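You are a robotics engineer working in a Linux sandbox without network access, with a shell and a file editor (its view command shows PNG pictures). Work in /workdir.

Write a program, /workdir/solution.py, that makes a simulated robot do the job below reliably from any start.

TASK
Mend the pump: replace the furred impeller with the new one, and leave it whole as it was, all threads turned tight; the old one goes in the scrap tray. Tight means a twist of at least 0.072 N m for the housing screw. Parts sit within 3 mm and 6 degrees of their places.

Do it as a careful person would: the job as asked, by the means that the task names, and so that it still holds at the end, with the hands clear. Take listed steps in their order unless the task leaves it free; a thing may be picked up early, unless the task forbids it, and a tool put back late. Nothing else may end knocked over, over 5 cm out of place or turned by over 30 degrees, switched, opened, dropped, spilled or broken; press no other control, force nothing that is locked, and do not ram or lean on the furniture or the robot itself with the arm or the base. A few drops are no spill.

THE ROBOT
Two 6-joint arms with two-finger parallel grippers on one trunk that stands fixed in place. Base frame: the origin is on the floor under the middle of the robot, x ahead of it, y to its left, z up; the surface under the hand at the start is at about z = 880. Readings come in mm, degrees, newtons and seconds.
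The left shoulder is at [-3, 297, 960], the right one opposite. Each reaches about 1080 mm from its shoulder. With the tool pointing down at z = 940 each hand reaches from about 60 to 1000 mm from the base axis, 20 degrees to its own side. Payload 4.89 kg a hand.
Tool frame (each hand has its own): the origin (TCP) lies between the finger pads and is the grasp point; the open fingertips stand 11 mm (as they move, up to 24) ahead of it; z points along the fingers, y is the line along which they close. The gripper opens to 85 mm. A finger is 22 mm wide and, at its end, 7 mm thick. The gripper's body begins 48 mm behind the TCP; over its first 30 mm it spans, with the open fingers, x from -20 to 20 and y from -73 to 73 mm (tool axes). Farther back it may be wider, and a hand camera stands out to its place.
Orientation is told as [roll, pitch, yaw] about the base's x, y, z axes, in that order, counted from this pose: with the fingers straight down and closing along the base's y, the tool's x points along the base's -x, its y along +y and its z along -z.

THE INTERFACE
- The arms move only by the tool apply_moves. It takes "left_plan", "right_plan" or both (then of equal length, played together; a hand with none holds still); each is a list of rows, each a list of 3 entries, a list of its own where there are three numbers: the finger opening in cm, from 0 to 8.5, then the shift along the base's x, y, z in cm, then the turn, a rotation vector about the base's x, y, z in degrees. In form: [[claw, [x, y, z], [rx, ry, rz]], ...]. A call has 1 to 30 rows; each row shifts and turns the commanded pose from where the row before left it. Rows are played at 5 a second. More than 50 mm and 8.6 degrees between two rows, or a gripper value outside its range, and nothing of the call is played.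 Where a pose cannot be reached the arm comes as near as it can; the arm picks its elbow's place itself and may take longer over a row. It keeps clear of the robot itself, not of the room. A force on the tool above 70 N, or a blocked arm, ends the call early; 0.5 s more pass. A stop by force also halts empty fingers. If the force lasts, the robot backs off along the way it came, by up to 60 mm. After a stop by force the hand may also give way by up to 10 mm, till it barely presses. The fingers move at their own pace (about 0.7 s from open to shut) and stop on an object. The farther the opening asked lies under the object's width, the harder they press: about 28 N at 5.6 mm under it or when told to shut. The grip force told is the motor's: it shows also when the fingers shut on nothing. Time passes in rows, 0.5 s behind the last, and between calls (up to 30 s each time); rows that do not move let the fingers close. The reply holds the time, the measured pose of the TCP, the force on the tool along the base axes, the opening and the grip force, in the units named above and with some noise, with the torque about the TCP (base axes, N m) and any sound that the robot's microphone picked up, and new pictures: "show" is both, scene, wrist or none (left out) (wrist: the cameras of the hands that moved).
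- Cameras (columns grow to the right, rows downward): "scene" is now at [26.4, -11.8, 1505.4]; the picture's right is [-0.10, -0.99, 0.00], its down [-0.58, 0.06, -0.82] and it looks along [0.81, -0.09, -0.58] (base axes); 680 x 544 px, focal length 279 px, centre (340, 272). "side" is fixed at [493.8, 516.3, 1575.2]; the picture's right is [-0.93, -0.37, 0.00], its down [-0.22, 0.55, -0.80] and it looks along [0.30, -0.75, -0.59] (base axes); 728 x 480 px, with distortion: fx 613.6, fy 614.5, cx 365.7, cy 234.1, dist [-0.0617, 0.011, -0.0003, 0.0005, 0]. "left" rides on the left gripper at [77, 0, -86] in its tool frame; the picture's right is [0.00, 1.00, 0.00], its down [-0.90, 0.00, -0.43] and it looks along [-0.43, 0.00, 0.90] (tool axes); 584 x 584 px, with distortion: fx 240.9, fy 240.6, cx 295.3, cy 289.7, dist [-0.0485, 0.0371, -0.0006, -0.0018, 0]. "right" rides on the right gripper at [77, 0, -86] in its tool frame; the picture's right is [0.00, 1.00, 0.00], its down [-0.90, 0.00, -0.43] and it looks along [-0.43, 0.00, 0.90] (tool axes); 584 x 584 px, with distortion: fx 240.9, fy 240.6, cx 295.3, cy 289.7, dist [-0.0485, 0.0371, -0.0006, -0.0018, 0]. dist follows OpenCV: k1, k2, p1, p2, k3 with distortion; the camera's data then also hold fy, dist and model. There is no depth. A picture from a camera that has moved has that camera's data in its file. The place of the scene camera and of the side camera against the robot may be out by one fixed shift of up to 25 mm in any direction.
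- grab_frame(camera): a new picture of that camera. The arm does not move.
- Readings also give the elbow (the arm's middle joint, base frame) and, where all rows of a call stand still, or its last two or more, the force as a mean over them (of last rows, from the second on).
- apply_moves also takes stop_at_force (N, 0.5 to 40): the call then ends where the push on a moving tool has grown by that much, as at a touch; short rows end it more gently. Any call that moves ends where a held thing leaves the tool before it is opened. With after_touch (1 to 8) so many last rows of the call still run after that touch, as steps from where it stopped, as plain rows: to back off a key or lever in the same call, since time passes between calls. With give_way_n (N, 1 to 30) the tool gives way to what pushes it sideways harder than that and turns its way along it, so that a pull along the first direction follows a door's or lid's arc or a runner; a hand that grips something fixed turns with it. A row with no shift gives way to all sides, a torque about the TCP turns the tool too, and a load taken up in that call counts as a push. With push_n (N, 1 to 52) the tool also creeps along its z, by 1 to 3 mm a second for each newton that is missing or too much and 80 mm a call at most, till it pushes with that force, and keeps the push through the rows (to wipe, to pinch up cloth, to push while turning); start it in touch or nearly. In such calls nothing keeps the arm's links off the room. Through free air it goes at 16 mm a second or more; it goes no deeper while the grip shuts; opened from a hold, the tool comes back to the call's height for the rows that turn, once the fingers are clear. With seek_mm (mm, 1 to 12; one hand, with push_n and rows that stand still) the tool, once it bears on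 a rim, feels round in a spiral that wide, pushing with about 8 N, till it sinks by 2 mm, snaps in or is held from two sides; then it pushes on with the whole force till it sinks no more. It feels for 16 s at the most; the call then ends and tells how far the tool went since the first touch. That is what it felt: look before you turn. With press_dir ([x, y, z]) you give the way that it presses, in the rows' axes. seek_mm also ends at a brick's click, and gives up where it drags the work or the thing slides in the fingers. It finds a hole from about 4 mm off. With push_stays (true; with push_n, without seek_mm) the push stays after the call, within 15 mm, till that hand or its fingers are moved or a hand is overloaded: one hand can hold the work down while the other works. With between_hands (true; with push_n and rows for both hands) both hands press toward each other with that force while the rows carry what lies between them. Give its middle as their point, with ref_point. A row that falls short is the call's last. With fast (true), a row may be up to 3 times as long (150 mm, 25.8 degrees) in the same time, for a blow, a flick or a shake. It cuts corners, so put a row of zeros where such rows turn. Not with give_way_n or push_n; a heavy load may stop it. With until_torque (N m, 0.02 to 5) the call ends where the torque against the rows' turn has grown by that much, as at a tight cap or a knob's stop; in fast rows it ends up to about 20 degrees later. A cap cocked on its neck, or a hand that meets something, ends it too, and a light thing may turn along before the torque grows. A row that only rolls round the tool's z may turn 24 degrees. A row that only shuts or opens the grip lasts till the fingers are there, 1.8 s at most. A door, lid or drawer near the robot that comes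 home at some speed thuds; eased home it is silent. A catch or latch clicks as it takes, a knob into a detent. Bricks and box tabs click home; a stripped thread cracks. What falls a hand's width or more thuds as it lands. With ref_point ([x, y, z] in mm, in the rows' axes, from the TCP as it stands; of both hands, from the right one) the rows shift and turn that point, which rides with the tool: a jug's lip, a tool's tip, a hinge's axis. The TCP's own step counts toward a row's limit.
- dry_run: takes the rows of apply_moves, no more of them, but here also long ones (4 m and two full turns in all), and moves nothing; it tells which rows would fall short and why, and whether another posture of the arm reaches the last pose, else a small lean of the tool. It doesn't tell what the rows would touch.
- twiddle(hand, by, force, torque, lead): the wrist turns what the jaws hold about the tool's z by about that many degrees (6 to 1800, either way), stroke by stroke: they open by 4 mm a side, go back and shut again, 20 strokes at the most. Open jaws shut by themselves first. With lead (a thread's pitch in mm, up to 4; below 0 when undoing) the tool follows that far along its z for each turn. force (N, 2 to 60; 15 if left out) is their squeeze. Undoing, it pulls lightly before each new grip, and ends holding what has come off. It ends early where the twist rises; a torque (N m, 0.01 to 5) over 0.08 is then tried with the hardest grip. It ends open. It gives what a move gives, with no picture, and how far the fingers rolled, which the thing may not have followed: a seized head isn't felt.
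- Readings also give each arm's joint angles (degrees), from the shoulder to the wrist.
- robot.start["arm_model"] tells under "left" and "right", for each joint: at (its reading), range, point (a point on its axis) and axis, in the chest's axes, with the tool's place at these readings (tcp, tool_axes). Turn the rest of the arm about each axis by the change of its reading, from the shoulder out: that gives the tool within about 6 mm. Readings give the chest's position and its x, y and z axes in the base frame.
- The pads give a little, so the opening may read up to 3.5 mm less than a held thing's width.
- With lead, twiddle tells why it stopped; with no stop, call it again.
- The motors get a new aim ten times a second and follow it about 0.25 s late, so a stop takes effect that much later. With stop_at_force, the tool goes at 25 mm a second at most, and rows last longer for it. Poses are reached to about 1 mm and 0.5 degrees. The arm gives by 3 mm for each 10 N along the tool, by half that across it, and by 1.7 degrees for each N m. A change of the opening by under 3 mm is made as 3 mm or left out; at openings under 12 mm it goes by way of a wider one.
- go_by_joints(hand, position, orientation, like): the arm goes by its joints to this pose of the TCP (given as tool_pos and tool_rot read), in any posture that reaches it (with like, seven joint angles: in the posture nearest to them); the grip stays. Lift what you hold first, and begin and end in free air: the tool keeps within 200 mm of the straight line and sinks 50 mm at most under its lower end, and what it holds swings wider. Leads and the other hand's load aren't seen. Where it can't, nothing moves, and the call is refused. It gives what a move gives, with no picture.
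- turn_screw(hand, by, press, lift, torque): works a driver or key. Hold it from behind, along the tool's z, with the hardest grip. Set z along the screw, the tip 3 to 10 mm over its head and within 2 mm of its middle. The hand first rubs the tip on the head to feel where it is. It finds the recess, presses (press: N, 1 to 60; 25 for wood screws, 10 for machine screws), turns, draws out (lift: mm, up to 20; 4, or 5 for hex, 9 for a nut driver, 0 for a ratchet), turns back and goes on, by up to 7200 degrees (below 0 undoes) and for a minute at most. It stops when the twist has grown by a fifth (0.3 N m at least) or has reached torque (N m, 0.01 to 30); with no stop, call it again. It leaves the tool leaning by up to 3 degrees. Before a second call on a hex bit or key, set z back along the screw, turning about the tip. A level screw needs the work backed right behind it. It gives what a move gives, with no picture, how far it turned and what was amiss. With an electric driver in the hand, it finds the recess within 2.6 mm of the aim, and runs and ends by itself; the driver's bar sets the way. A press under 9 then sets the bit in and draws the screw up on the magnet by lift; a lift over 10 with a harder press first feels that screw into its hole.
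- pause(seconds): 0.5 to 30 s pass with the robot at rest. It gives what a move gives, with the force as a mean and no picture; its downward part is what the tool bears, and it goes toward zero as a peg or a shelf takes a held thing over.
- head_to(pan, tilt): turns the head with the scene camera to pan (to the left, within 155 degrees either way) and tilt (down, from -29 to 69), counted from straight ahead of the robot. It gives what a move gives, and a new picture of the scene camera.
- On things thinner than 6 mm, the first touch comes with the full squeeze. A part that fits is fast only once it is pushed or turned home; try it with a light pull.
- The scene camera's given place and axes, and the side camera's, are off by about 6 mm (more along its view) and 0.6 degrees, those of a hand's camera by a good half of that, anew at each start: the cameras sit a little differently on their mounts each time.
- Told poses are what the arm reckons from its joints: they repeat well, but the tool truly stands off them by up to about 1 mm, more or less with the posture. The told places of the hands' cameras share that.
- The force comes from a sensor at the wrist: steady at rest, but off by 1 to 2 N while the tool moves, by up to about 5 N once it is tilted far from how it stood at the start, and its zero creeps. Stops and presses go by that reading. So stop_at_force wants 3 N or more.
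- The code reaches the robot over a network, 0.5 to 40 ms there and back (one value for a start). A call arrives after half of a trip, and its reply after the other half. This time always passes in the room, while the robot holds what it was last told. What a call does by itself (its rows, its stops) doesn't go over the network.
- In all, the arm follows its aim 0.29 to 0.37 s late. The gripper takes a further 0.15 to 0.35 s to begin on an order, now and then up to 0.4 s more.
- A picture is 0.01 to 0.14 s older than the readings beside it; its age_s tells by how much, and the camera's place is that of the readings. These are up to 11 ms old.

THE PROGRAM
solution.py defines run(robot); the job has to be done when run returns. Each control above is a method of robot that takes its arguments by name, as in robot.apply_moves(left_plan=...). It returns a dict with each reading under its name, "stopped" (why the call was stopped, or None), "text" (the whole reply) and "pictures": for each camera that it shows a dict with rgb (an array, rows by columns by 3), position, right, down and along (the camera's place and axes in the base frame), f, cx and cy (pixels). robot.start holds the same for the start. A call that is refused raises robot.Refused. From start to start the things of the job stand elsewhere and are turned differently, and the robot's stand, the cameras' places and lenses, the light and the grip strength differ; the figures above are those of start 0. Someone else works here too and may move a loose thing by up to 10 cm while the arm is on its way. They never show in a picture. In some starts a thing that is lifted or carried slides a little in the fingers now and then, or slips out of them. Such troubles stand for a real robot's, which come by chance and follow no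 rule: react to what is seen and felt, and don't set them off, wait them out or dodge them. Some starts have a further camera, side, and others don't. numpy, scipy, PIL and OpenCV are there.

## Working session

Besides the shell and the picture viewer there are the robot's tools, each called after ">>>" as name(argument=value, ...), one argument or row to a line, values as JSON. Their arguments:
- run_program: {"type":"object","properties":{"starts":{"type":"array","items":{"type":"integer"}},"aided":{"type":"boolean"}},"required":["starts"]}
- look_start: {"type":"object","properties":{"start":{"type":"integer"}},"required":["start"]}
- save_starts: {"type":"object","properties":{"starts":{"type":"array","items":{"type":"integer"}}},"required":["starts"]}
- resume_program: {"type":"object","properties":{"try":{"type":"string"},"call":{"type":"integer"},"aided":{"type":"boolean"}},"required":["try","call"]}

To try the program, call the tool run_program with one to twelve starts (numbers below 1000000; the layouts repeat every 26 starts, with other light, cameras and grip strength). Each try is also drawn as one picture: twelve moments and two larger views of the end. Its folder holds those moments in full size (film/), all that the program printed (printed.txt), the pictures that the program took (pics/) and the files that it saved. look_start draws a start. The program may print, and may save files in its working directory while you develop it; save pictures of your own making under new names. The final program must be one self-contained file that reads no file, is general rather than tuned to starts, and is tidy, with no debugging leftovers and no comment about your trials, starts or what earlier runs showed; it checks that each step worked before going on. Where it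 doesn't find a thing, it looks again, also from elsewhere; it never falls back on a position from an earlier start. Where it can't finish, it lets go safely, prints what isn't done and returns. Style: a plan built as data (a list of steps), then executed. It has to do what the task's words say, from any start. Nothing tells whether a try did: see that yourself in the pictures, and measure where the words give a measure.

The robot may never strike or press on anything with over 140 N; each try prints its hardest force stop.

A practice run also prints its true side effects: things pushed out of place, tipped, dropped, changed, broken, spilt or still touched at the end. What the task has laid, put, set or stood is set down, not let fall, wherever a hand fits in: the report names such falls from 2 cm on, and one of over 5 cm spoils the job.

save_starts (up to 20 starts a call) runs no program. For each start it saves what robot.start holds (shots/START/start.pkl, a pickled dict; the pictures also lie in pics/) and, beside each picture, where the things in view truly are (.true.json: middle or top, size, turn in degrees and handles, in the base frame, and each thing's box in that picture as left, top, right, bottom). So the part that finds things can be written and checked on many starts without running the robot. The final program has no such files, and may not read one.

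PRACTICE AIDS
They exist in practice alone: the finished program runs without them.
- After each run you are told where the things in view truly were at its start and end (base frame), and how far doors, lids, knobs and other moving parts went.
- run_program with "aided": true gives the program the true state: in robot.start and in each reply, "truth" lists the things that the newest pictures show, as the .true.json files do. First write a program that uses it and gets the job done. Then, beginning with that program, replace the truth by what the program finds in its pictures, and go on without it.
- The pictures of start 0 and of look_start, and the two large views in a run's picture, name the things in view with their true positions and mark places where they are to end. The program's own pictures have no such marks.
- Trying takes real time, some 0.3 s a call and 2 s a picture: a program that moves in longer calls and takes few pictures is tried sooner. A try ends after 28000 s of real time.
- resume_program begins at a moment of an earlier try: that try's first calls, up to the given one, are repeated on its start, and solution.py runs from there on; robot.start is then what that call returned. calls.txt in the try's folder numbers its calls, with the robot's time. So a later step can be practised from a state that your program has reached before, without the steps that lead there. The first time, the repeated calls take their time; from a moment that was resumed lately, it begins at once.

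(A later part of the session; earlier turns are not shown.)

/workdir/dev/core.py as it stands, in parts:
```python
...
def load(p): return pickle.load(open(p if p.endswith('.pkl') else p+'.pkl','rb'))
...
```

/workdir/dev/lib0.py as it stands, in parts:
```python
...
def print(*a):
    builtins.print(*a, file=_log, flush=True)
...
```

```bash
cd /workdir; cat > dev/t55.py <<'E'
import glob,pickle,sys,numpy as np
np.set_printoptions(suppress=True,linewidth=200,precision=1)
for f in sorted(glob.glob(f'/workdir/runs/{sys.argv[1]}_start*/rec.pkl')):
    R=pickle.load(open(f,'rb')); print(f.split('/')[-2],len(R))
    P=np.round(np.array(R[0]['home'])/5)*5
    def s(q): 
        return ' '.join('(%2.0f %2.0f %2.0f y%4.0f t%2.0f)'%(c[0]-P[0],c[1]-P[1]-48*np.sign(c[1]-P[1]),c[2]-962,y,t) for c,y,t in q)
    for r in R:
        bad=any(c[2]!=962 or t>5 for c,y,t in r['dn'][0])
        t0=r['trace'][0]; t1=r['trace'][-1]
        print(' ',r['recipe'],'%5.1f %5.1f %5.1f'%(t0[0],t0[1],t0[3]),'up',s(r['up'][0]),'dn',s(r['dn'][0]),'h%.1f F%4.1f %4.1f %4.1f'%(t1[2],*t1[5:]),'BAD' if bad else '')
E
python3 dev/t55.py 044
```

```text
044_start300 10
  b   0.7   0.0  -0.0 up ( 0  0  8 y 129 t 0) ( 0  0  8 y 128 t 0) dn ( 0  0  0 y  74 t 0) ( 0  0  0 y 128 t 0) h2.0 F 0.2  0.5  0.0 
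  a  -0.4  -0.5  -0.5 up ( 0  2 10 y  73 t 1) (-1  0  8 y 126 t 1) dn ( 0  1  0 y  78 t 0) ( 0  1  0 y 127 t 0) h2.3 F 0.0 -0.1  1.1 
  a   0.0   1.1   0.7 up ( 0  2  9 y  78 t 1) ( 0  0  8 y 126 t 1) dn ( 0  1  0 y  76 t 0) ( 0  1  0 y 128 t 0) h1.8 F-0.6  0.1 -0.2 
  b   0.6  -0.1  -0.1 up (-1  2  9 y  76 t 1) (-1  0  8 y 124 t 1) dn ( 1  0  0 y  72 t 0) ( 3 -64 -69 y  42 t78) h1.8 F 0.8  0.4  0.2 BAD
  d  -0.4  -0.8   0.4 up ( 0  0  9 y  72 t 0) ( 3 -64 -69 y  42 t78) dn ( 1  1  2 y  72 t 4) ( 3 -64 -69 y  42 t78) h5.0 F-1.1  0.6  6.6 BAD
  a  -0.6   0.2  -0.2 up ( 0  0 10 y  68 t 0) ( 3 -64 -69 y  42 t78) dn ( 0  0  0 y  68 t 0) ( 3 -64 -69 y  42 t78) h0.8 F-0.6  1.0  0.0 BAD
  d  -0.1  -0.3  -0.0 up ( 0  0  8 y  68 t 0) ( 3 -64 -69 y  42 t78) dn ( 1  0  0 y  67 t 0) ( 3 -64 -69 y  42 t78) h1.3 F-0.3  0.0 -0.3 BAD
  d  -0.8  -0.6  -0.1 up ( 1  0  8 y  67 t 0) ( 3 -64 -69 y  42 t78) dn ( 1  0  0 y  68 t 0) ( 3 -64 -69 y  42 t78) h1.1 F 0.2 -0.1  0.2 BAD
  b  -0.1  -0.1   0.3 up ( 0  1  8 y  67 t 0) ( 3 -64 -69 y  42 t78) dn ( 1  0  0 y  68 t 0) ( 3 -64 -69 y  42 t78) h1.9 F 0.0 -0.3 -0.3 BAD
  b  -0.1  -0.2  -0.1 up ( 1  0  9 y  68 t 1) ( 3 -64 -69 y  42 t78) dn ( 1  0  0 y 135 t 0) ( 3 -64 -69 y  42 t78) h1.7 F 0.4 -0.4 -0.1 BAD
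044_start302 1
  a   0.0   0.4   0.0 up ( 0 -1  7 y 135 t 0) ( 0 -1  8 y 128 t 0) dn ( 0 -1  0 y 134 t 0) ( 0 -1  0 y 127 t 0) h1.3 F 0.3  0.5  0.0 
044_start305 2
  b   0.2  -1.3   1.2 up ( 1  0  8 y 171 t 0) ( 0  0  8 y 169 t 0) dn ( 0  0  0 y 180 t 0) ( 0  0  0 y 167 t 0) h1.1 F-1.6  1.2 -1.2 
  b   0.4   0.3  -0.2 up ( 0  1  8 y 179 t 1) (-1  0  9 y 167 t 1) dn ( 0  0  0 y 164 t 0) ( 2  1  1 y 176 t28) h1.6 F-0.3 -0.6 -0.2 BAD
044_start306 16
  d  -0.3   0.0  -0.7 up ( 0 -1  9 y 172 t 0) ( 1 -1  9 y 166 t 0) dn ( 0  0  0 y 170 t 0) ( 1  0  0 y 158 t 0) h1.4 F-0.1 -0.1  0.4 
  a  -0.8  -0.5   0.2 up ( 1  0  9 y 170 t 0) ( 0 -1  9 y 158 t 0) dn ( 0  0  0 y 165 t 0) ( 0  0  0 y 158 t 0) h2.0 F-1.4 -2.5  0.3 
  b  -0.5   0.2   0.3 up (-1  0  8 y 166 t 1) ( 0 -2  9 y 158 t 1) dn ( 0 -1  0 y 166 t 0) ( 1 -1  0 y 146 t 0) h2.0 F 0.2 -0.3 -0.2 
  d   0.2  -0.0   0.0 up ( 0  0  8 y 167 t 0) ( 1 -2  8 y 146 t 0) dn ( 0 -1  0 y 114 t 0) ( 1 -1  0 y 143 t 0) h1.9 F 0.3 -0.2  1.0 
  b   0.2  -0.3   0.1 up (-1 -1  8 y 115 t 1) ( 1 -1  9 y 144 t 1) dn ( 0  0  0 y 114 t 0) ( 1  0  0 y 143 t 0) h1.3 F-0.1  0.5  0.4 
  b  -0.2  -0.4   0.1 up (-1 -1  8 y 115 t 1) ( 1 -1  9 y 143 t 1) dn ( 0  0  0 y  94 t 0) ( 1  0  0 y 141 t 0) h1.4 F-0.4 -0.2  0.9 
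  d   0.3   0.1   0.2 up ( 0  0  9 y  94 t 0) ( 0  0  9 y 140 t 0) dn ( 0  0  0 y 132 t 0) ( 1  0  0 y 148 t 0) h1.7 F-0.3 -0.7  0.9 
  b  -1.1   0.2   0.9 up (-1  0  9 y 132 t 1) ( 0 -1 10 y 148 t 1) dn ( 0  0  0 y 133 t 0) ( 1  0  0 y 148 t 0) h2.1 F-0.3  0.1  1.0 
  b  -0.3   1.2   0.2 up (-1  0  8 y 133 t 0) ( 0 -1  8 y 148 t 0) dn ( 0 -1  0 y 128 t 0) ( 1 -1  0 y 150 t 0) h2.0 F 0.4 -0.8  1.0 
  a  -0.3  -0.4   0.7 up ( 0  0  8 y 128 t 1) ( 1 -2  9 y 150 t 1) dn ( 1 -1  0 y 138 t 0) ( 1 -1  0 y 149 t 0) h2.0 F-0.2  0.4  0.2 
  a  -0.3  -0.3   0.1 up ( 0  0  8 y 138 t 0) ( 0 -1  9 y 149 t 0) dn ( 0  0  0 y 141 t 0) ( 0  0  0 y 146 t 0) h1.8 F 0.5  0.1  0.9 
  d   0.0  -0.5  -0.1 up ( 0  0  9 y 141 t 0) ( 1 -1  9 y 146 t 0) dn ( 1 -1  0 y 141 t 0) ( 0 -1  0 y 144 t 0) h2.3 F 0.1 -0.4  0.4 
  b   0.5  -0.8  -0.0 up ( 0  0  8 y 141 t 1) ( 0  0  8 y 144 t 1) dn ( 1 -1  0 y 141 t 0) ( 0 -1  0 y 144 t 0) h1.5 F-0.1 -0.4  0.1 
  a  -0.4   1.3   0.1 up ( 0  0  7 y 143 t 1) ( 0 -1  8 y 144 t 1) dn ( 0  0  0 y 154 t 0) ( 0  0  0 y 177 t 0) h1.8 F-0.8  0.7  1.2 
  a  -0.5   0.5   0.1 up ( 1  0  8 y 155 t 0) ( 0  0  8 y 178 t 0) dn ( 0 -1  0 y 155 t 0) ( 0 -1  0 y-179 t 0) h1.9 F 2.3 -0.9  0.6 
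  d   0.5  -0.8  -0.4 up ( 0  0  8 y 156 t 0) ( 1 -1  8 y-179 t 0) dn ( 0 -1  0 y 168 t 0) ( 0 -1  0 y-159 t 0) h1.9 F-0.6 -0.8  0.8 
044_start307 9
  d  -0.3   0.1   0.2 up ( 0  0  8 y 172 t 0) ( 0  0  8 y 169 t 0) dn ( 0  0  0 y-164 t 0) ( 0  0  0 y 170 t 0) h1.9 F-1.4 -0.6  0.2 
  d   0.6   0.5   0.1 up (-1  0  9 y-165 t 0) ( 0 -1  9 y 170 t 0) dn ( 0  0  0 y-165 t 0) ( 1  0  0 y 149 t 0) h2.1 F 0.4  0.2  0.2 
  d  -0.1  -0.9  -0.8 up ( 0  0  8 y-164 t 0) ( 0 -1  8 y 149 t 0) dn ( 0  0  0 y-163 t 0) ( 0  0  0 y-161 t 0) h1.4 F-1.0 -0.7  0.1 
  d   0.6  -0.6  -0.3 up ( 0  0  9 y-163 t 1) ( 1 -1  8 y-160 t 1) dn ( 0  0  0 y 151 t 0) ( 1  0  0 y-144 t 0) h1.1 F 0.4  0.6  0.1 
  d  -0.1   0.9   0.1 up (-1  0  8 y 151 t 0) ( 0  0  8 y-143 t 0) dn (-1  0  0 y 177 t 0) (25 -27 -69 y -74 t78) h1.7 F 0.0  0.4  0.2 BAD
  a   0.2   0.1  -0.0 up (-1  0  9 y 177 t 0) (25 -27 -69 y -74 t78) dn ( 0  0  0 y 161 t 0) (25 -27 -69 y -74 t78) h1.5 F 2.4 -0.2  0.2 BAD
  a  -0.4  -0.2  -1.1 up (-1  0  8 y 161 t 1) (25 -27 -69 y -74 t78) dn ( 0  0  0 y 160 t 0) (25 -27 -69 y -74 t78) h0.6 F-1.3 -0.7 -0.6 BAD
  b  -0.3   0.2   0.1 up ( 0  0  8 y 161 t 0) (25 -27 -69 y -74 t78) dn ( 0 -1  0 y 161 t 0) (25 -27 -69 y -74 t78) h1.8 F 0.3 -0.1  0.5 BAD
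  d  -1.2   0.6  -0.4 up ( 0  0  8 y 161 t 0) (25 -27 -69 y -74 t78) dn ( 0 -1  0 y 161 t 0) (25 -27 -69 y -74 t78) h1.1 F 0.0 -0.1  0.0 BAD
044_start308 4
  a  -0.4  -0.2   0.4 up ( 0 -1  8 y 141 t 1) ( 0 -1  9 y 133 t 1) dn ( 0  0  0 y 140 t 0) ( 0  0  0 y 132 t 0) h1.6 F-0.3  0.1  0.7 
  b  -1.6   0.4  -1.0 up ( 0  0  9 y 140 t 0) ( 0  0  9 y 132 t 0) dn ( 0 -1  0 y 140 t 0) ( 0 -1  0 y 131 t 0) h1.2 F 0.1  0.2 -0.1 
  b   0.1  -0.3  -0.3 up ( 0 -1  9 y 140 t 0) ( 1 -2 10 y 131 t 0) dn ( 1 -1  0 y 139 t 0) ( 0 -1  0 y 131 t 0) h1.6 F 0.2  0.4  0.9 
  b   0.4   0.2  -0.0 up ( 0 -1  9 y 139 t 1) ( 0 -1  8 y 131 t 1) dn ( 1 -1  1 y 108 t21) ( 0  0  0 y -68 t 0) h1.7 F 0.5  0.2 -0.3 BAD
044_start309 13
  b   1.1  -1.2   0.0 up ( 0 -1  8 y 167 t 0) ( 0  0  8 y 163 t 0) dn ( 0  0  0 y 148 t 0) ( 0  0  0 y 163 t 0) h1.5 F-0.6  0.1 -0.1 
  d  -0.2   0.1   0.2 up (-1  0  9 y 149 t 1) ( 0  0  9 y 164 t 1) dn ( 0  0  0 y 175 t 0) ( 1  0  0 y 156 t 0) h0.9 F-0.3 -0.8 -0.2 
  b  -0.4   0.1   0.1 up (-1  1  9 y 175 t 0) ( 0  0  8 y 156 t 0) dn ( 0  0  0 y 174 t 0) ( 1  0  0 y 155 t 0) h1.9 F 0.6 -0.1  0.5 
  a   0.2   0.6   0.1 up (-1  0  9 y 175 t 0) ( 1 -1 10 y 156 t 0) dn (-5  3  2 y 176 t 1) ( 0  0  0 y 176 t 0) h3.0 F-0.7 -2.1  4.7 BAD
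  d  -0.3  -0.1  -0.0 up (-6  3 10 y 179 t 0) ( 0  0  9 y 176 t 0) dn (-6  0  2 y 140 t 0) ( 1  0  0 y -53 t 0) h2.2 F 0.0 -3.3  5.0 BAD
  d   0.2  -0.2  -0.0 up (-6 -1 10 y 140 t 3) ( 0  0  9 y -53 t 0) dn ( 0  0  0 y 176 t 0) ( 0  0  0 y -62 t 0) h1.2 F 0.5  0.0  0.2 
  d  -0.6  -0.3   0.1 up (-1  1  8 y 177 t 0) ( 0  0  8 y -61 t 0) dn ( 1 -1  0 y 145 t 0) ( 1 -1  0 y-106 t 0) h1.2 F 0.1 -0.2  0.5 
  d  -0.1  -0.3  -0.5 up ( 0  0  9 y 146 t 0) ( 0 -1  9 y-106 t 0) dn ( 0  0  0 y 145 t 0) ( 1  0  0 y-119 t 0) h1.5 F-0.3 -0.1  0.3 
  d  -0.6   0.6  -0.2 up ( 0  1  8 y 145 t 1) ( 1  0  8 y-119 t 1) dn ( 0  0  0 y 143 t 0) ( 1 -1  1 y-154 t21) h1.7 F-0.6 -0.4 -0.4 BAD
  b  -0.7   0.4   0.5 up ( 0  0  8 y 143 t 0) ( 0 -1  8 y-151 t 0) dn ( 1 -1  0 y 152 t 0) ( 0 -1  0 y-149 t 0) h2.2 F 0.8  0.2  1.3 
  d  -0.9  -0.2  -0.1 up ( 1  0  9 y 152 t 0) ( 1 -1  9 y-149 t 0) dn ( 1  0  0 y 127 t 0) ( 0  0  0 y-149 t 0) h1.5 F 0.0 -0.3  0.3 
  b  -0.0  -0.8   0.1 up ( 1  1  9 y 127 t 0) ( 0  1  9 y-149 t 0) dn ( 0  0  0 y 127 t 0) ( 1  0  0 y-149 t 0) h1.8 F-0.1  1.9 -0.2 
  a   0.7   0.7  -0.1 up ( 1  0  9 y 127 t 0) ( 0 -1  9 y-149 t 0) dn ( 0  0  0 y 127 t 0) ( 0  0  0 y-149 t 0) h1.5 F 1.5  0.3  0.5 
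044_start310 8
  a   0.1   0.2   0.4 up ( 0 -1  8 y 163 t 0) ( 0 -1  8 y 158 t 0) dn ( 0 -1  0 y 165 t 0) ( 1 -1  0 y 166 t 0) h2.3 F-0.3 -1.3  2.1 
  a   0.6   0.4  -0.0 up ( 1  0  9 y 164 t 0) ( 1 -1 10 y 165 t 0) dn ( 0 -1  0 y 158 t 0) ( 1 -1  0 y 165 t 0) h1.6 F 0.8  0.4  0.4 
  b  -0.1   0.2   0.3 up ( 0 -1  8 y 158 t 1) ( 1 -1  9 y 166 t 1) dn ( 1 -1  0 y 169 t 0) ( 1 -1  0 y 165 t 0) h1.2 F 0.9 -1.2 -0.7 
  b   0.7   2.5  -0.4 up ( 1  0  9 y 168 t 0) ( 0  0  9 y 165 t 0) dn ( 2  2  6 y 168 t 2) ( 1  2  6 y 164 t 2) h10.3 F-3.9  1.5 15.5 BAD
  a   0.8   0.3   0.0 up ( 2 -1  9 y 168 t 1) ( 1 -1  9 y 165 t 1) dn ( 1 -1  0 y 167 t 0) ( 1 -1  0 y 165 t 0) h1.5 F 0.2 -0.1  0.1 
  d  -0.2   0.3   0.1 up ( 0  0  8 y 168 t 0) ( 0 -1  8 y 165 t 0) dn ( 1  0  0 y 172 t 0) ( 1  0  0 y 156 t 0) h1.4 F 0.7 -0.2  0.7 
  d  -0.3  -0.6  -0.2 up ( 1 -1  8 y 172 t 0) ( 1 -1  8 y 157 t 0) dn ( 1 -1  0 y 172 t 0) ( 1 -1  0 y 156 t 0) h1.9 F 0.1  0.1  0.4 
  a  -0.8   0.1   0.5 up ( 1  0  9 y 172 t 0) ( 0 -2  8 y 156 t 0) dn ( 1 -1  0 y 172 t 0) ( 1 -1  0 y 150 t 0) h1.7 F-1.2  0.5  1.3 
044_start311 14
  b   0.6  -0.3  -0.4 up ( 0  0  8 y 154 t 0) ( 0  0  8 y 132 t 0) dn ( 0  0  0 y 154 t 0) ( 0  0  0 y 131 t 0) h2.0 F-1.2  0.1  0.9 
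  a   0.1  -0.2  -0.1 up ( 0  1  9 y 153 t 1) (-1  0  8 y 131 t 1) dn ( 0  0  0 y 154 t 0) ( 0  0  0 y 132 t 0) h2.4 F-1.0  0.8  0.2 
  b  -0.1  -1.0   0.6 up ( 1  0  8 y 154 t 1) ( 0  0  8 y 132 t 1) dn ( 1 -2  0 y 147 t21) ( 0  0  0 y 118 t 0) h1.2 F-0.1  0.1 -0.2 BAD
  d   0.2  -0.2  -0.1 up ( 1  1  8 y 144 t 0) ( 0  1  8 y 117 t 0) dn ( 0 -1  0 y 152 t 0) ( 0 -1  0 y 131 t 0) h2.4 F-0.7  0.3  2.2 
  a  -0.4   0.1   0.3 up ( 0  0  7 y 152 t 1) (-1 -1  6 y 131 t 1) dn ( 0 -1  0 y 145 t 0) (-1 -1  1 y  -4 t23) h1.6 F-0.9  0.6  1.4 BAD
  a   0.2  -0.1  -0.3 up ( 1  0  8 y 145 t 0) ( 0  1  8 y  -8 t 0) dn ( 0 -1  0 y 150 t 0) ( 0 -1  0 y  -7 t 0) h1.5 F 0.5  0.4  0.0 
  a   0.4  -0.3   0.1 up ( 0  0  8 y 150 t 1) (-1 -1  7 y  -8 t 1) dn ( 0  0  0 y 144 t 0) (-1  0  0 y -23 t 0) h1.4 F-0.6 -0.3  0.7 
  a  -0.8  -0.2  -0.5 up ( 0  0  8 y 143 t 0) (-1 -1  7 y -22 t 0) dn ( 0  0  0 y 144 t 0) (-1  0  0 y -21 t 0) h1.4 F 0.9  0.2  1.1 
  d   0.7   0.2  -0.2 up ( 0  0  8 y 144 t 0) ( 0  0  8 y -21 t 0) dn ( 0 -1  0 y 141 t 0) ( 0 -1  0 y -21 t 0) h1.6 F-0.3 -0.1  0.3 
  a  -1.0  -0.1   0.7 up ( 0  0  8 y 141 t 0) (-1  0  8 y -21 t 0) dn ( 0 -1  0 y 113 t 0) ( 0 -1  0 y -33 t 0) h1.3 F-0.4 -0.8  0.6 
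  b   0.2   0.8   0.1 up ( 0  0  7 y 113 t 0) ( 0 -1  8 y -33 t 0) dn ( 0 -1  0 y 114 t 0) ( 0 -1  0 y -33 t 0) h1.5 F 0.2 -0.9 -0.2 
  a  -0.1  -0.1  -0.6 up ( 0 -1  8 y 109 t 0) ( 0 -2  8 y -37 t 0) dn ( 0 -1  0 y 108 t 0) ( 0 -1  0 y -38 t 0) h2.0 F-0.3 -0.1  1.5 
  b  -0.8  -0.1  -0.3 up ( 0  0  8 y 109 t 0) ( 1 -1  8 y -37 t 0) dn ( 2  1  1 y-151 t29) ( 1 -2  1 y -10 t29) h1.4 F 0.0  0.4  0.3 BAD
  b   0.3  -0.7  -0.1 up ( 8  3  8 y-150 t 2) ( 5 -5  8 y   4 t 0) dn (15  3  2 y-149 t 1) (11 -6  2 y   5 t 1) h3.7 F-0.7  0.2  5.8 BAD
```

```bash
cd /workdir && wc -l src/*.py && cat src/10_geom.py src/20_vision.py
```

```text
  101 src/10_geom.py
  263 src/20_vision.py
  242 src/30_shapes.py
  285 src/40_motion.py
  205 src/50_bench.py
  381 src/60_screws.py
  249 src/70_job.py
   37 src/80_run.py
 1763 total
import math
from collections import Counter
from contextlib import contextmanager
from itertools import product

import cv2
import numpy as np
from scipy.spatial.transform import Rotation

# ---------------------------------------------------------------------------
# Geometry (mm and degrees throughout)
# ---------------------------------------------------------------------------

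X, Y, Z = np.eye(3)
FLAT = X + Y  # keeps the level part of a vector
DOWN = np.diag([-1.0, 1.0, -1.0])  # the tool's axes at orientation [0, 0, 0]


class Trouble(Exception):
    """A step did not work out."""


def vec(*values):
    return np.array(values, float)


def unit(v):
    return v / np.linalg.norm(v, axis=-1, keepdims=True)


def norm(v):
    return float(np.linalg.norm(v))


def turn(rotvec):
    return cv2.Rodrigues(np.radians(np.asarray(rotvec, float)))[0]


def rotvec(matrix):
    return Rotation.from_matrix(matrix).as_rotvec(degrees=True)


def swing(a, b):
    """The shortest turn that takes direction a to direction b."""
    axis = np.cross(unit(a), unit(b))
    if norm(axis) < 1e-9:
        return np.eye(3)
    return turn(unit(axis) * angle_between(a, b))


def angle_between(a, b):
    return math.degrees(math.atan2(norm(np.cross(a, b)), a @ b))


def heading(v):
    return math.degrees(math.atan2(v[1], v[0]))


def wrap(angle, period=360.0):
    return (angle + period / 2) % period - period / 2


class Pose:
    """A rigid transform: pose @ pose composes, pose(points) maps points."""

    def __init__(self, p=(0, 0, 0), R=None):
        self.p = np.array(p, float)
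        self.R = np.eye(3) if R is None else R

    def __matmul__(self, other):
        return Pose(self(other.p), self.R @ other.R)

    def __call__(self, points):
        return np.asarray(points, float) @ self.R.T + self.p

    def inverse(self):
        return Pose(-self.R.T @ self.p, self.R.T)

    def shifted(self, by):
        return Pose(self.p + by, self.R)

    def turned(self, matrix, about):
        return Pose(about + matrix @ (self.p - about), matrix @ self.R)

    def nudged(self, six):
        """Shifted and turned in its own axes."""
        return self @ Pose(six[:3], turn(six[3:]))

    @property
    def yaw(self):
        return heading(self.R[:, 0])

    @property
    def tilt(self):
        return angle_between(self.R[:, 2], Z)


def upright(p, yaw=0.0):
    return Pose(p, turn(Z * yaw))


# ---------------------------------------------------------------------------
# Pictures, and fitting the edges of known shapes to them
# ---------------------------------------------------------------------------


CAMERA = Pose((77.0, 0.0, -85.5), np.array([[0, -0.9026, -0.4305], [1, 0, 0], [0, -0.4305, 0.9026]]))


class View:
    """One picture with its lens and the pose of its camera."""

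    def __init__(self, picture, tcp=None, mount=np.zeros(6), grippers=()):
        self.rgb = picture["rgb"]
        self.grippers = grippers  # the pose and the opening of each
        self.smooth = cv2.GaussianBlur(self.rgb.astype(np.float32), (0, 0), 0.6)
        axes = np.array([picture["right"], picture["down"], picture["along"]], float).T
        self.told = Pose(picture["position"], Rotation.from_matrix(axes).as_matrix())
        if tcp is not None:  # a hand's camera: tie it to the reading that the hand moves by
            self.told.p = tcp - self.told.R @ (CAMERA.R.T @ -CAMERA.p)
        self.pose = self.told.nudged(mount)
        self.focal = vec(picture["f"], picture.get("fy", picture["f"]))
        self.centre = vec(picture["cx"], picture["cy"]) - PIXEL_OFFSET
        self.dist = np.array(picture.get("dist", np.zeros(5)), float)

    def lens(self, q):
        """Pixels of points in the camera's frame; far outside for those out of sight."""
        xy = np.clip(q[..., :2] / np.maximum(q[..., 2:], 1.0), -1.6, 1.6)
        x, y = xy[..., 0], xy[..., 1]
        k1, k2, p1, p2, k3 = self.dist
        r = x * x + y * y
        bent = np.stack([x * k + 2 * p1 * x * y + p2 * (r + 2 * x * x),
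                         y * k + p1 * (r + 2 * y * y) + 2 * p2 * x * y], -1)
        return np.where(q[..., 2:] > 1.0, bent * self.focal + self.centre, -1000.0)

    def pixels(self, points):
        return self.lens(self.pose.inverse()(points))

    def ray(self, pixel):
        matrix = np.array([[self.focal[0], 0, self.centre[0]], [0, self.focal[1], self.centre[1]], [0, 0, 1]])
        x, y = cv2.undistortPointsIter(np.array(pixel, float).reshape(1, 1, 2), matrix, self.dist,
                                       None, None, (3, 30, 1e-9)).ravel()
        return unit(self.pose.R @ vec(x, y, 1))

    def inside(self, pixels, margin=2.0):
        limit = vec(*self.rgb.shape[1::-1]) - 1 - margin
        return np.all((pixels > margin) & (pixels < limit), axis=-1)

    def colours(self, pixels):
        """Colours at a two-dimensional array of pixels."""
        if not pixels.size:
            return np.zeros(pixels.shape[:2] + (3,))
        return cv2.remap(self.smooth, pixels.astype(np.float32), None, cv2.INTER_CUBIC,
                         borderMode=cv2.BORDER_REPLICATE)

    def colours_of(self, points):
        return np.maximum(self.colours(self.pixels(points[None]))[0], 1)

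    def flat(self, xs, ys, z):  #D
        pixels = self.pixels(np.stack(np.broadcast_arrays(xs[:, None], ys[None, :], z), -1))  #D
        return self.colours(pixels), self.inside(pixels)  #D

    def past_grippers(self, shape, pose):
        """The shape of a thing at that pose, without the edges that a gripper hides."""
        def visible(eye):
            samples = whole = shape(eye)
            for tool, opening in self.grippers:
                in_tool = tool.inverse() @ pose
                samples = unhidden(samples, eye, lambda points: in_gripper(in_tool(points), opening))
            return samples if len(samples) > len(whole) / 4 else whole
        return visible


# An edge sample is a row of 12: point, tangent, outward direction, and the mix
# of colours in which the inner side is the brighter one (zeros: unknown).
ANY = vec(0, 0, 0)
LIGHT = vec(0.2, 0.3, 0.5)
WARM = vec(0.5, 0.2, -1.2)
RED = vec(0.8, -0.9, 0.0)
BLUE = vec(-0.8, 0.0, 1.0)


def edge(points, tangents, outward, mix):
    return np.hstack(np.broadcast_arrays(points, tangents, outward, mix))


def line(a, b, outward, mix=ANY, gap=3.0):
    a, b = np.array(a, float), np.array(b, float)
    count = max(2, int(norm(b - a) / gap))
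    share = (np.arange(count)[:, None] + 0.5) / count
    return edge(a + share * (b - a), unit(b - a), np.array(outward, float), mix)


def circle(centre, radius, mix=ANY, count=48, axes=(X, Y)):
    angles = np.linspace(0, 2 * np.pi, count, endpoint=False)[:, None]
    out = np.cos(angles) * axes[0] + np.sin(angles) * axes[1]
    along = np.cos(angles) * axes[1] - np.sin(angles) * axes[0]
    return edge(np.array(centre, float) + radius * out, along, out, mix)


def arc(eye, z, radius, outward, mix):
    """The part of a ring round the z axis that faces the eye."""
    ring = circle(z * Z, radius, mix, 54)
    ring = ring[np.sum(unit((eye - ring[:, :3]) * FLAT) * ring[:, 6:9], axis=1) > 0.55]
    ring[:, 6:9] = outward
    return ring


def rectangle(half_x, half_y, z, mix=ANY, gap=3.0, corner=2.0):
    a, b = half_x - corner, half_y - corner
    return np.vstack([line((s * half_x, -b, z), (s * half_x, b, z), s * X, mix, gap) for s in (-1, 1)]
                     + [line((-a, s * half_y, z), (a, s * half_y, z), s * Y, mix, gap) for s in (-1, 1)])


def spokes(count, inner, outer, half_width, z, mix):
    """Both long edges of spokes round the z axis, of which one lies along y."""
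    rows = []
    for angle in np.arange(count) * 360 / count:
        across, along, _ = turn(Z * angle).T
        rows += [line(z * Z + inner * along + s * half_width * across, z * Z + outer * along + s * half_width * across,
                      s * across, mix) for s in (-1, 1)]
    return np.vstack(rows)


def flanks(eye, profile, mix=ANY, gap=3.0):
    """Both outlines of a body round the z axis; profile lists (z, radius)."""
    toward = unit(eye * FLAT)
    across = np.cross(Z, toward)
    rows = []
    for (z0, r0), (z1, r1) in zip(profile, profile[1:]):
        slope = (r1 - r0) / (z1 - z0)
        facing = (r0 + slope * (eye[2] - z0)) / norm(eye[:2])
        if abs(facing) < 0.95:
            for side in (-1, 1):
                out = facing * toward + side * math.sqrt(1 - facing ** 2) * across
                rows.append(line(out * r0 + z0 * Z, out * r1 + z1 * Z, out, mix, gap))
    return np.vstack(rows) if rows else np.zeros((0, 12))


def faces_eye(samples, eye):
    return np.sum((eye - samples[:, :3]) * samples[:, 6:9], axis=1) > 0


def within(profile, points):
    """Which points lie inside a body round the z axis."""
    heights, radii = np.array(profile, float).T
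    return np.hypot(points[..., 0], points[..., 1]) < np.interp(points[..., 2], heights, radii - 0.5, 0, 0)


def in_gripper(points, opening, margin=3.0):
    """Which points in a tool's frame lie in its gripper, or within the margin of it."""
    x, y, z = np.abs(points[..., 0]) - margin, np.abs(points[..., 1]), points[..., 2] - margin
    fingers = (y > opening / 2 - 1) & (y - margin < opening / 2 + 9 + 0.7 * np.maximum(-points[..., 2], 0)) & (z < 23)
    return np.where(z > -49, fingers & (x < np.where(z > -19, 11, 19)), (x < 37) & (y - margin < 57) & (z > -250))


def unhidden(samples, eye, solid):
    """The samples that the eye sees; solid(points) tells which points lie inside something."""
    way = eye - samples[:, :3]
    length = np.linalg.norm(way, axis=1, keepdims=True)
    steps = np.hstack([np.minimum(np.geomspace(2, 60, 24), length - 30), np.maximum(length - np.arange(30, 160, 4), 2)])
    return samples[~solid(samples[:, None, :3] + steps[..., None] * unit(way)[:, None]).any(axis=1)]


def in_picture(view, seen, samples):
    """Pixels and outward normals of edge samples; seen maps them to the camera's frame."""
    pixels = view.lens(seen(samples[:, :3]))
    along = view.lens(seen(samples[:, :3] + 0.5 * samples[:, 3:6])) - pixels
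    out = view.lens(seen(samples[:, :3] + 0.5 * samples[:, 6:9])) - pixels
    normals = along[:, ::-1] * vec(1, -1) / np.maximum(np.linalg.norm(along, axis=1, keepdims=True), 1e-9)
    return pixels, normals * np.sign(np.sum(normals * out, axis=1, keepdims=True))


def contrast(step, mix):
    """How well colour steps (inner minus outer; samples, places, 3) suit their edges."""
    return np.where(mix.any(axis=1)[:, None], np.einsum("nkc,nc->nk", step, mix),
                    np.sqrt(np.mean(step ** 2, axis=-1)))


def find_edges(view, seen, samples, reach, floor=5.0):
    """For each sample the best edge within reach pixels: (its pixel, normal, found or not)."""
    pixels, normals = in_picture(view, seen, samples)
    offsets = np.arange(-reach - 1, reach + 1.01, 0.5)
    strip = pixels[:, None] + offsets[None, :, None] * normals[:, None]
    sideways = (normals[:, ::-1] * vec(0.8, -0.8))[:, None]
    profile = (view.colours(strip - sideways) + view.colours(strip) + view.colours(strip + sideways)) / 3
    score = contrast(profile[:, :-2] - profile[:, 2:], samples[:, 9:])
    before, here, after = score[:, :-2], score[:, 1:-1], score[:, 2:]
    offsets = offsets[2:-2]
    peaks = np.where((here >= before) & (here > after) & (here > floor),
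                     np.sqrt(np.abs(here)) * np.exp(-0.5 * (offsets / reach) ** 2), 0)
    best = (np.arange(len(samples)), peaks.argmax(axis=1))
    bend = np.minimum(before[best] - 2 * here[best] + after[best], -1e-6)
    shift = offsets[best[1]] + np.clip(0.25 * (before[best] - after[best]) / bend, -0.5, 0.5)
    found = (peaks[best] > 0) & view.inside(pixels, reach + 2)
    return pixels + shift[:, None] * normals, normals, found


def fit(terms, spread, reaches=(5, 4, 3, 2, 1.5)):
    """Fit unknowns that start at zero and are expected within their spread.

    A term is (view, shape, seen): shape(eye) gives the edge samples of a thing in its own
    frame, and seen(unknowns) its pose in the camera's frame. Gives the unknowns and, for
    each term, the share of its samples that lie on an edge."""
    spread = np.array(spread, float)
    free = np.flatnonzero(spread > 0)
    x = np.zeros(len(spread))
    for reach in reaches:
        matches = []
        for view, shape, seen in terms:
            samples = shape(seen(x).inverse().p)
            goal, normals, found = find_edges(view, seen(x), samples, reach)
            matches.append((view, seen, samples[found, :3], goal[found], normals[found], len(samples)))

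        def misses(x):
            return [np.sum((view.lens(seen(x)(points)) - goal) * normals, axis=1)
                    for view, seen, points, goal, normals, _ in matches]

        for _ in range(4):
            miss = np.concatenate(misses(x))
            slopes = np.array([(np.concatenate(misses(x + 0.01 * step)) - miss) / 0.01
                               for step in np.eye(len(x))[free]])
            weights = 1 / (1 + (miss / (0.25 * reach)) ** 2) ** 2
            x[free] -= np.linalg.solve((slopes * weights) @ slopes.T + np.diag(spread[free] ** -2),
                                       (slopes * weights) @ miss + x[free] / spread[free] ** 2)
    return x, [np.sum(np.abs(miss) < 0.8) / max(1, match[-1]) for miss, match in zip(misses(x), matches)]


SEEN = 0.5  # the share of a thing's edges that must be found
LEVEL = vec(10, 10, 0, 0, 0, 10)  # spread of a thing that stands at a known height


def fit_pose(views, shape, guess, spread=LEVEL, reaches=(5, 4, 3, 2, 1.5)):
    """The pose of one thing near a guess, and the share of its edges found in the worst view."""
    terms = [(view, view.past_grippers(shape, guess),
              lambda x, start=view.pose.inverse() @ guess: start.nudged(x)) for view in views]
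    x, shares = fit(terms, spread, reaches)
    return guess.nudged(x), float(min(shares))


def scan(view, shape, guess, turns, span, gap):
    """The poses that suit the picture best: the guess, turned in each way and shifted on a level grid."""
    line_up = np.arange(-(span // gap), span // gap + 1) * gap
    shifts = np.stack(np.broadcast_arrays(line_up[:, None], line_up[None, :], 0.0), -1).reshape(-1, 3)
    poses = [Pose(guess.p, matrix @ guess.R) for matrix in turns]
    scores = []
    for pose in poses:
        samples = shape(pose.inverse()(view.pose.p))
        samples = samples[np.linspace(0, len(samples) - 1, min(len(samples), 90)).astype(int)]
        inner, outer = (view.pixels(pose(samples[:, None, :3] + s * 0.6 * gap * samples[:, None, 6:9]) + shifts)
                        for s in (-1, 1))
        step = (view.colours(inner) - view.colours(outer)) * view.inside(inner)[..., None]
        scores.append(np.tanh(contrast(step, samples[:, 9:]) / 15).sum(axis=0) / max(1, len(samples)))
    best, which = np.max(scores, axis=0), np.argmax(scores, axis=0)
    square = best.reshape(len(line_up), -1)
    peaks = np.flatnonzero(square == cv2.dilate(square, np.ones((5, 5))))
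    return [poses[which[i]].shifted(shifts[i]) for i in peaks[np.argsort(-best[peaks])]]


def yaws(step, limit):
    return [turn(Z * angle) for angle in np.arange(-limit, limit, step)]
```

```bash
cd /workdir && cat src/30_shapes.py
```

```text
# ---------------------------------------------------------------------------
# The things of the job. Each frame lies in the middle of the thing's underside
# (the board's: on its top, under the pump), with x away from the pump's outlet.
# ---------------------------------------------------------------------------

PIXEL_OFFSET = 0.5
TABLE_TOP = 880.0
BOARD_MIDDLE, BOARD_HALF, BOARD_THICK = vec(10, 0, 0), (85.0, 280.0), 10.0
PLATE_TOP = 66.0  # the motor's face, over the board
FLANGE_HALF, FLANGE_THICK = (50.0, 56.0), 5.0
BOWL_RADIUS, BOWL_TOP = 39.0, 58.7
INLET_RADIUS, INLET_BORE, INLET_TOP = 16.0, 11.8, 84.1
SCREWS = (vec(0, 48, 0), vec(0, -48, 0))
PINS = (vec(36, 44, 11.1), vec(36, -44, 11.1))
SHAFT_TOP = 21.5
TRAY_HALF, TRAY_FLOOR, TRAY_TOP = (60.0, 47.5), 4.0, 28.0

HOUSING = [(0, BOWL_RADIUS), (BOWL_TOP, BOWL_RADIUS), (BOWL_TOP + 0.1, INLET_RADIUS), (INLET_TOP, INLET_RADIUS)]
STRAINER = [(0, 30), (33, 30), (33.1, 8), (50, 8)]
IMPELLER = [(0, 25), (12, 25), (12.1, 8), (27, 8)]
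TRAY = [(0, TRAY_HALF[1]), (TRAY_TOP, TRAY_HALF[1])]
PUMP = [(0, 75), (PLATE_TOP + 5, 75), (PLATE_TOP + BOWL_TOP, 42), (PLATE_TOP + INLET_TOP, 18)]

# The driver's frame lies in its handle's end, with z toward the tip.
BUTT = [(0, 6), (1, 10), (3, 13.3), (6, 15.4), (16.3, 16.3)]
GRIP = [(16.3, 16.3), (54, 16.1), (66, 14.6), (77.5, 12.4)]
COLLAR = [(77.5, 12.4), (84, 12.1), (93, 13.2), (98, 12.4), (101, 9.4), (102, 5)]
SHAFT = [(102.1, 2.9), (189, 2.9)]
BIT = [(189, 2.8), (200, 2.7), (202.5, 2.0), (204.5, 0.8)]
DRIVER = BUTT + GRIP + COLLAR + SHAFT + BIT
TIP = vec(0, 0, 204.5)


def board_shape(eye):
    outline = rectangle(*BOARD_HALF, 0.0, WARM, gap=6.0)
    outline[:, :3] += BOARD_MIDDLE
    outline[faces_eye(outline, eye), 2] = -BOARD_THICK
    return unhidden(outline, eye, lambda points: within(PUMP, points))


def housing_shape(eye):
    flange = rectangle(*FLANGE_HALF, FLANGE_THICK, LIGHT)
    flange = flange[(flange[:, 0] > -49) | (np.abs(flange[:, 1]) > 18)]
    flange[faces_eye(flange, eye), 2] = 0.3
    samples = np.vstack([flange, circle(BOWL_TOP * Z, BOWL_RADIUS, count=72),
                         flanks(eye, [(FLANGE_THICK + 3, BOWL_RADIUS), (BOWL_TOP - 2, BOWL_RADIUS)], gap=5.0)])
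    return np.vstack([unhidden(samples, eye, lambda points: within(HOUSING, points)),
                      circle(INLET_TOP * Z, INLET_BORE, -LIGHT)])


def driver_shape(eye):
    samples = np.vstack([flanks(eye, BUTT, RED, 1.0), flanks(eye, GRIP, -LIGHT), flanks(eye, COLLAR, RED, 1.0),
                         flanks(eye, SHAFT, ANY, 4.0), flanks(eye, BIT, -LIGHT, 1.0),
                         arc(eye, *GRIP[0], Z, RED), arc(eye, *GRIP[-1], -Z, RED), arc(eye, *BIT[0], -Z, -LIGHT)])
    return unhidden(samples, eye, lambda points: within(DRIVER, points))


def bands_shape(eye):
    """The red edges of the handle, which show against any background."""
    return np.vstack([arc(eye, *GRIP[0], Z, RED), arc(eye, *GRIP[-1], -Z, RED), arc(eye, 97.5, 12.5, Z, RED),
                      flanks(eye, COLLAR[1:3], RED, 1.0)])


def handle_shape(eye):
    samples = driver_shape(eye)
    return samples[samples[:, 2] < SHAFT[0][0]]


def plate_shape(eye):
    outline = rectangle(*FLANGE_HALF, 0.0, BLUE)
    return np.vstack([outline[~faces_eye(outline, eye)]]
                     + [circle(screw, 2.8, -LIGHT, 12) for screw in SCREWS]
                     + [circle(pin, 2.3, LIGHT, 12) for pin in PINS])


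def bare_plate_shape(eye):
    return np.vstack([plate_shape(eye), circle(SHAFT_TOP * Z, 3.1, LIGHT, 36)])


def strainer_shape(eye):
    rim = circle(31 * Z, 29.7, BLUE)
    rim[faces_eye(rim, eye), 2] = 3.0
    samples = np.vstack([rim, circle(30.5 * Z, 26.4, -BLUE), spokes(8, 12, 25, 2.35, 32.6, BLUE),
                         flanks(eye, [(6, 29.7), (30, 29.7)], BLUE), flanks(eye, [(35, 8), (49, 8)], BLUE)])
    return unhidden(samples, eye, lambda points: within([(33, 8.5), (50, 8.5)], points))


def impeller_shape(eye, mix):
    samples = np.vstack([circle(3 * Z, 25.1, mix, 60), spokes(6, 11, 23.5, 1.3, 12, LIGHT)])
    return np.vstack([unhidden(samples, eye, lambda points: within([(0, 8.5), (27, 8.5)], points)),
                      circle(27 * Z, 8.1, LIGHT, 20), circle(27 * Z, 3.0, -LIGHT, 16)])


def tray_shape(eye):
    rim = rectangle(*TRAY_HALF, TRAY_TOP, RED, gap=4.0, corner=10.0)
    rim[faces_eye(rim, eye), 2] = 10.0
    return rim


def fingers_shape(eye):
    """The outline of the wide open fingers' pads, in the tool's frame."""
    rows = []
    for s in (-1, 1):
        rows += [line((8.5, s * 44.5, 11), (8.5, s * 48, 11), X, -LIGHT, 0.4),
                 line((5.5, s * 42.75, 11), (-5, s * 42.75, 11), -s * Y, -LIGHT, 1.0),
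                 line((-10.3, s * 42.5, 4), (-10.3, s * 42.5, -23), -X, -LIGHT, 2.0),
                 line((9, s * 50.65, 9), (9, s * 50.65, 3), s * Y, -LIGHT, 1.0)]
    return np.vstack(rows)


class Thing:
    """Something to look for, which looks the same when turned by its fold."""

    gap, spread = 4.0, vec(10, 10, 1, 0.2, 0.2, 10)
    slide, least_slide = vec(2, 1, 2, 0.3, 3, 2), 2.8  # how it may move in a grip, and what can be seen of that
    # Where to look for it in a grip, the likely places first (across, outward, swivel),
    # in how many pixels round them, and what share of its edges must show there.
    slips, reaches, seen_in_grip = [list(product([0], (0, 3, 6, 9), [0]))], (5, 4, 3, 2, 1.5), SEEN / 2
    lying, middle = np.eye(3), vec(0, 0, 15)

    def __init__(self, name, shape, profile, fold, juts=()):
        self.name, self.fold = name, fold
        self.shape = self.boldest = shape
        self.radius, self.height = max(radius for _, radius in profile), profile[-1][0]
        self.pose = None  # where it was last seen
        self.outline = np.vstack([circle(z * Z, radius) for z, radius in profile] + list(juts))[:, :3]

    def turns(self):
        return yaws(7.5, self.fold / 2)

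    def fit(self, views, guess, spread):
        """Its pose near a guess, and the share of its edges that were found."""
        pose, share = fit_pose(views, self.shape, guess, spread)
        log('      fit', self.name, pose.p, round(pose.yaw, 1), round(pose.tilt, 1), 'share', share, 'colour', float(self.has_its_colour(views[-1], pose)))  #D
        return pose, share * self.has_its_colour(views[-1], pose)

    def has_its_colour(self, view, pose):
        return True

    def shape_in_hand(self, view, pose):
        return view.past_grippers(self.shape, pose)

    def detect(self, view, place, span):
        """Its best fit in a picture, within the span round a place."""
        guesses = scan(view, self.shape, Pose(place, self.lying), self.turns(), span, self.gap)[:5]
        return max((self.fit([view], guess, self.spread) for guess in guesses), key=lambda found: found[1])

    def hull(self):
        """Points round it, in the base frame."""
        return self.pose(self.outline)

    def fall(self, pose):
        """Reckon where it is after it has slipped out of a hand at that pose."""
        self.pose = Pose((*(pose(self.middle) - self.lying @ self.middle)[:2], TABLE_TOP + 5), self.lying)


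class Part(Thing):
    """A part of the pump, which is gripped from above by its stem."""

    def __init__(self, name, shape, profile, fold, depth, **more):
        super().__init__(name, shape, profile, fold, **more)
        self.depth = depth  # how far it must rise to come free
        self.tips, self.width = profile[-2][0] + 2.5, 2 * profile[-1][1]  # of the fingers on its stem
        self.claw = self.width + 20


class Housing(Part):
    """Its two screws, once undone, stay loose in its flange and travel with it."""

    seen_in_grip = 0.85 * SEEN

    def __init__(self):
        super().__init__("housing", housing_shape, HOUSING, 360, 57,
                         juts=[rectangle(*FLANGE_HALF, 14.0), line((-68, 0, 35), (-39, 0, 35), Z)])


class SmallPart(Part):
    """A light round part, which may lie tilted over an edge."""

    gap, spread = 2.5, vec(10, 10, 1, 10, 10, 10)

    def turns(self):
        tilts = [np.eye(3)] + [turn(matrix @ X * 19) for matrix in yaws(45, 180)]
        return [tilt @ matrix for tilt in tilts for matrix in yaws(15, self.fold / 2)]


class Impeller(SmallPart):
    """The furred impeller is browner than the picture as a whole, the new one is not."""

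    def __init__(self, name, mix, blueness):
        super().__init__(name, lambda eye: impeller_shape(eye, mix), IMPELLER, 60, 27)
        self.blueness = blueness

    def has_its_colour(self, view, pose):
        hub = view.colours_of(pose(circle(self.height * Z, 5.5, count=12)[:, :3])).mean(axis=0)
        red, _, blue = hub / np.maximum(np.median(view.rgb[::4, ::4], axis=(0, 1)), 1)
        return self.blueness[0] <= blue / (red + blue) <= self.blueness[1]


class Tray(Thing):
    def __init__(self):
        super().__init__("scrap tray", tray_shape, TRAY, 180, juts=[rectangle(*TRAY_HALF, TRAY_TOP)])

    def has_its_colour(self, view, pose):
        red, green, _ = view.colours_of(pose(rectangle(*np.subtract(TRAY_HALF, 8), TRAY_TOP)[:, :3])).T
        return np.mean(green < 0.6 * red) > 0.6


class Driver(Thing):
    """The screwdriver. After a fall it may lean on something, or stand in a screw."""

    spread, lying, middle = vec(10, 5, 10, 0.3, 10, 0), turn(X * 93.2), vec(0, 0, 80)
    slide, least_slide = vec(2, 1, 0, 0.5, 2, 0), 0.8
    slips = [[(0, 0, 0)], list(product(range(-20, 21, 4), (0, 6, 12), range(-20, 21, 4)))]
    reaches = (8, 6, 4, 3, 2, 1.5)
    # By how much the tip points down, and how high the handle's end is over the table.
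    attitudes = ((3, 22), (78, 283), (-17, 17), (86, 287), (68, 272), (25, 100), (0, 95), (-38, 17), (48, 170))

    def __init__(self):
        super().__init__("screwdriver", driver_shape, DRIVER, 360)
        self.boldest = handle_shape

    def shape_in_hand(self, view, pose):
        return bands_shape

    def detect(self, view, place, span):
        best, spread = (None, 0.0), self.spread
        for pitch, height in self.attitudes:
            start = Pose((*place[:2], TABLE_TOP + height), turn(X * (90 + pitch)))
            step = 9 / max(0.2, math.cos(math.radians(pitch)))
            for guess in scan(view, handle_shape, start, yaws(step, 180), span, 5.5)[:3]:
                guess = fit_pose([view], handle_shape, guess, spread, (8, 6, 4, 3))[0]
                best = max(best, self.fit([view], guess, spread), key=lambda found: found[1])
            if best[1] > 0.58:
                break
            spread = vec(10, 10, 10, 10, 10, 0)
        return best

    def fall(self, pose):
        super().fall(pose)
        if pose.tilt > 160:
            self.pose = pose
```

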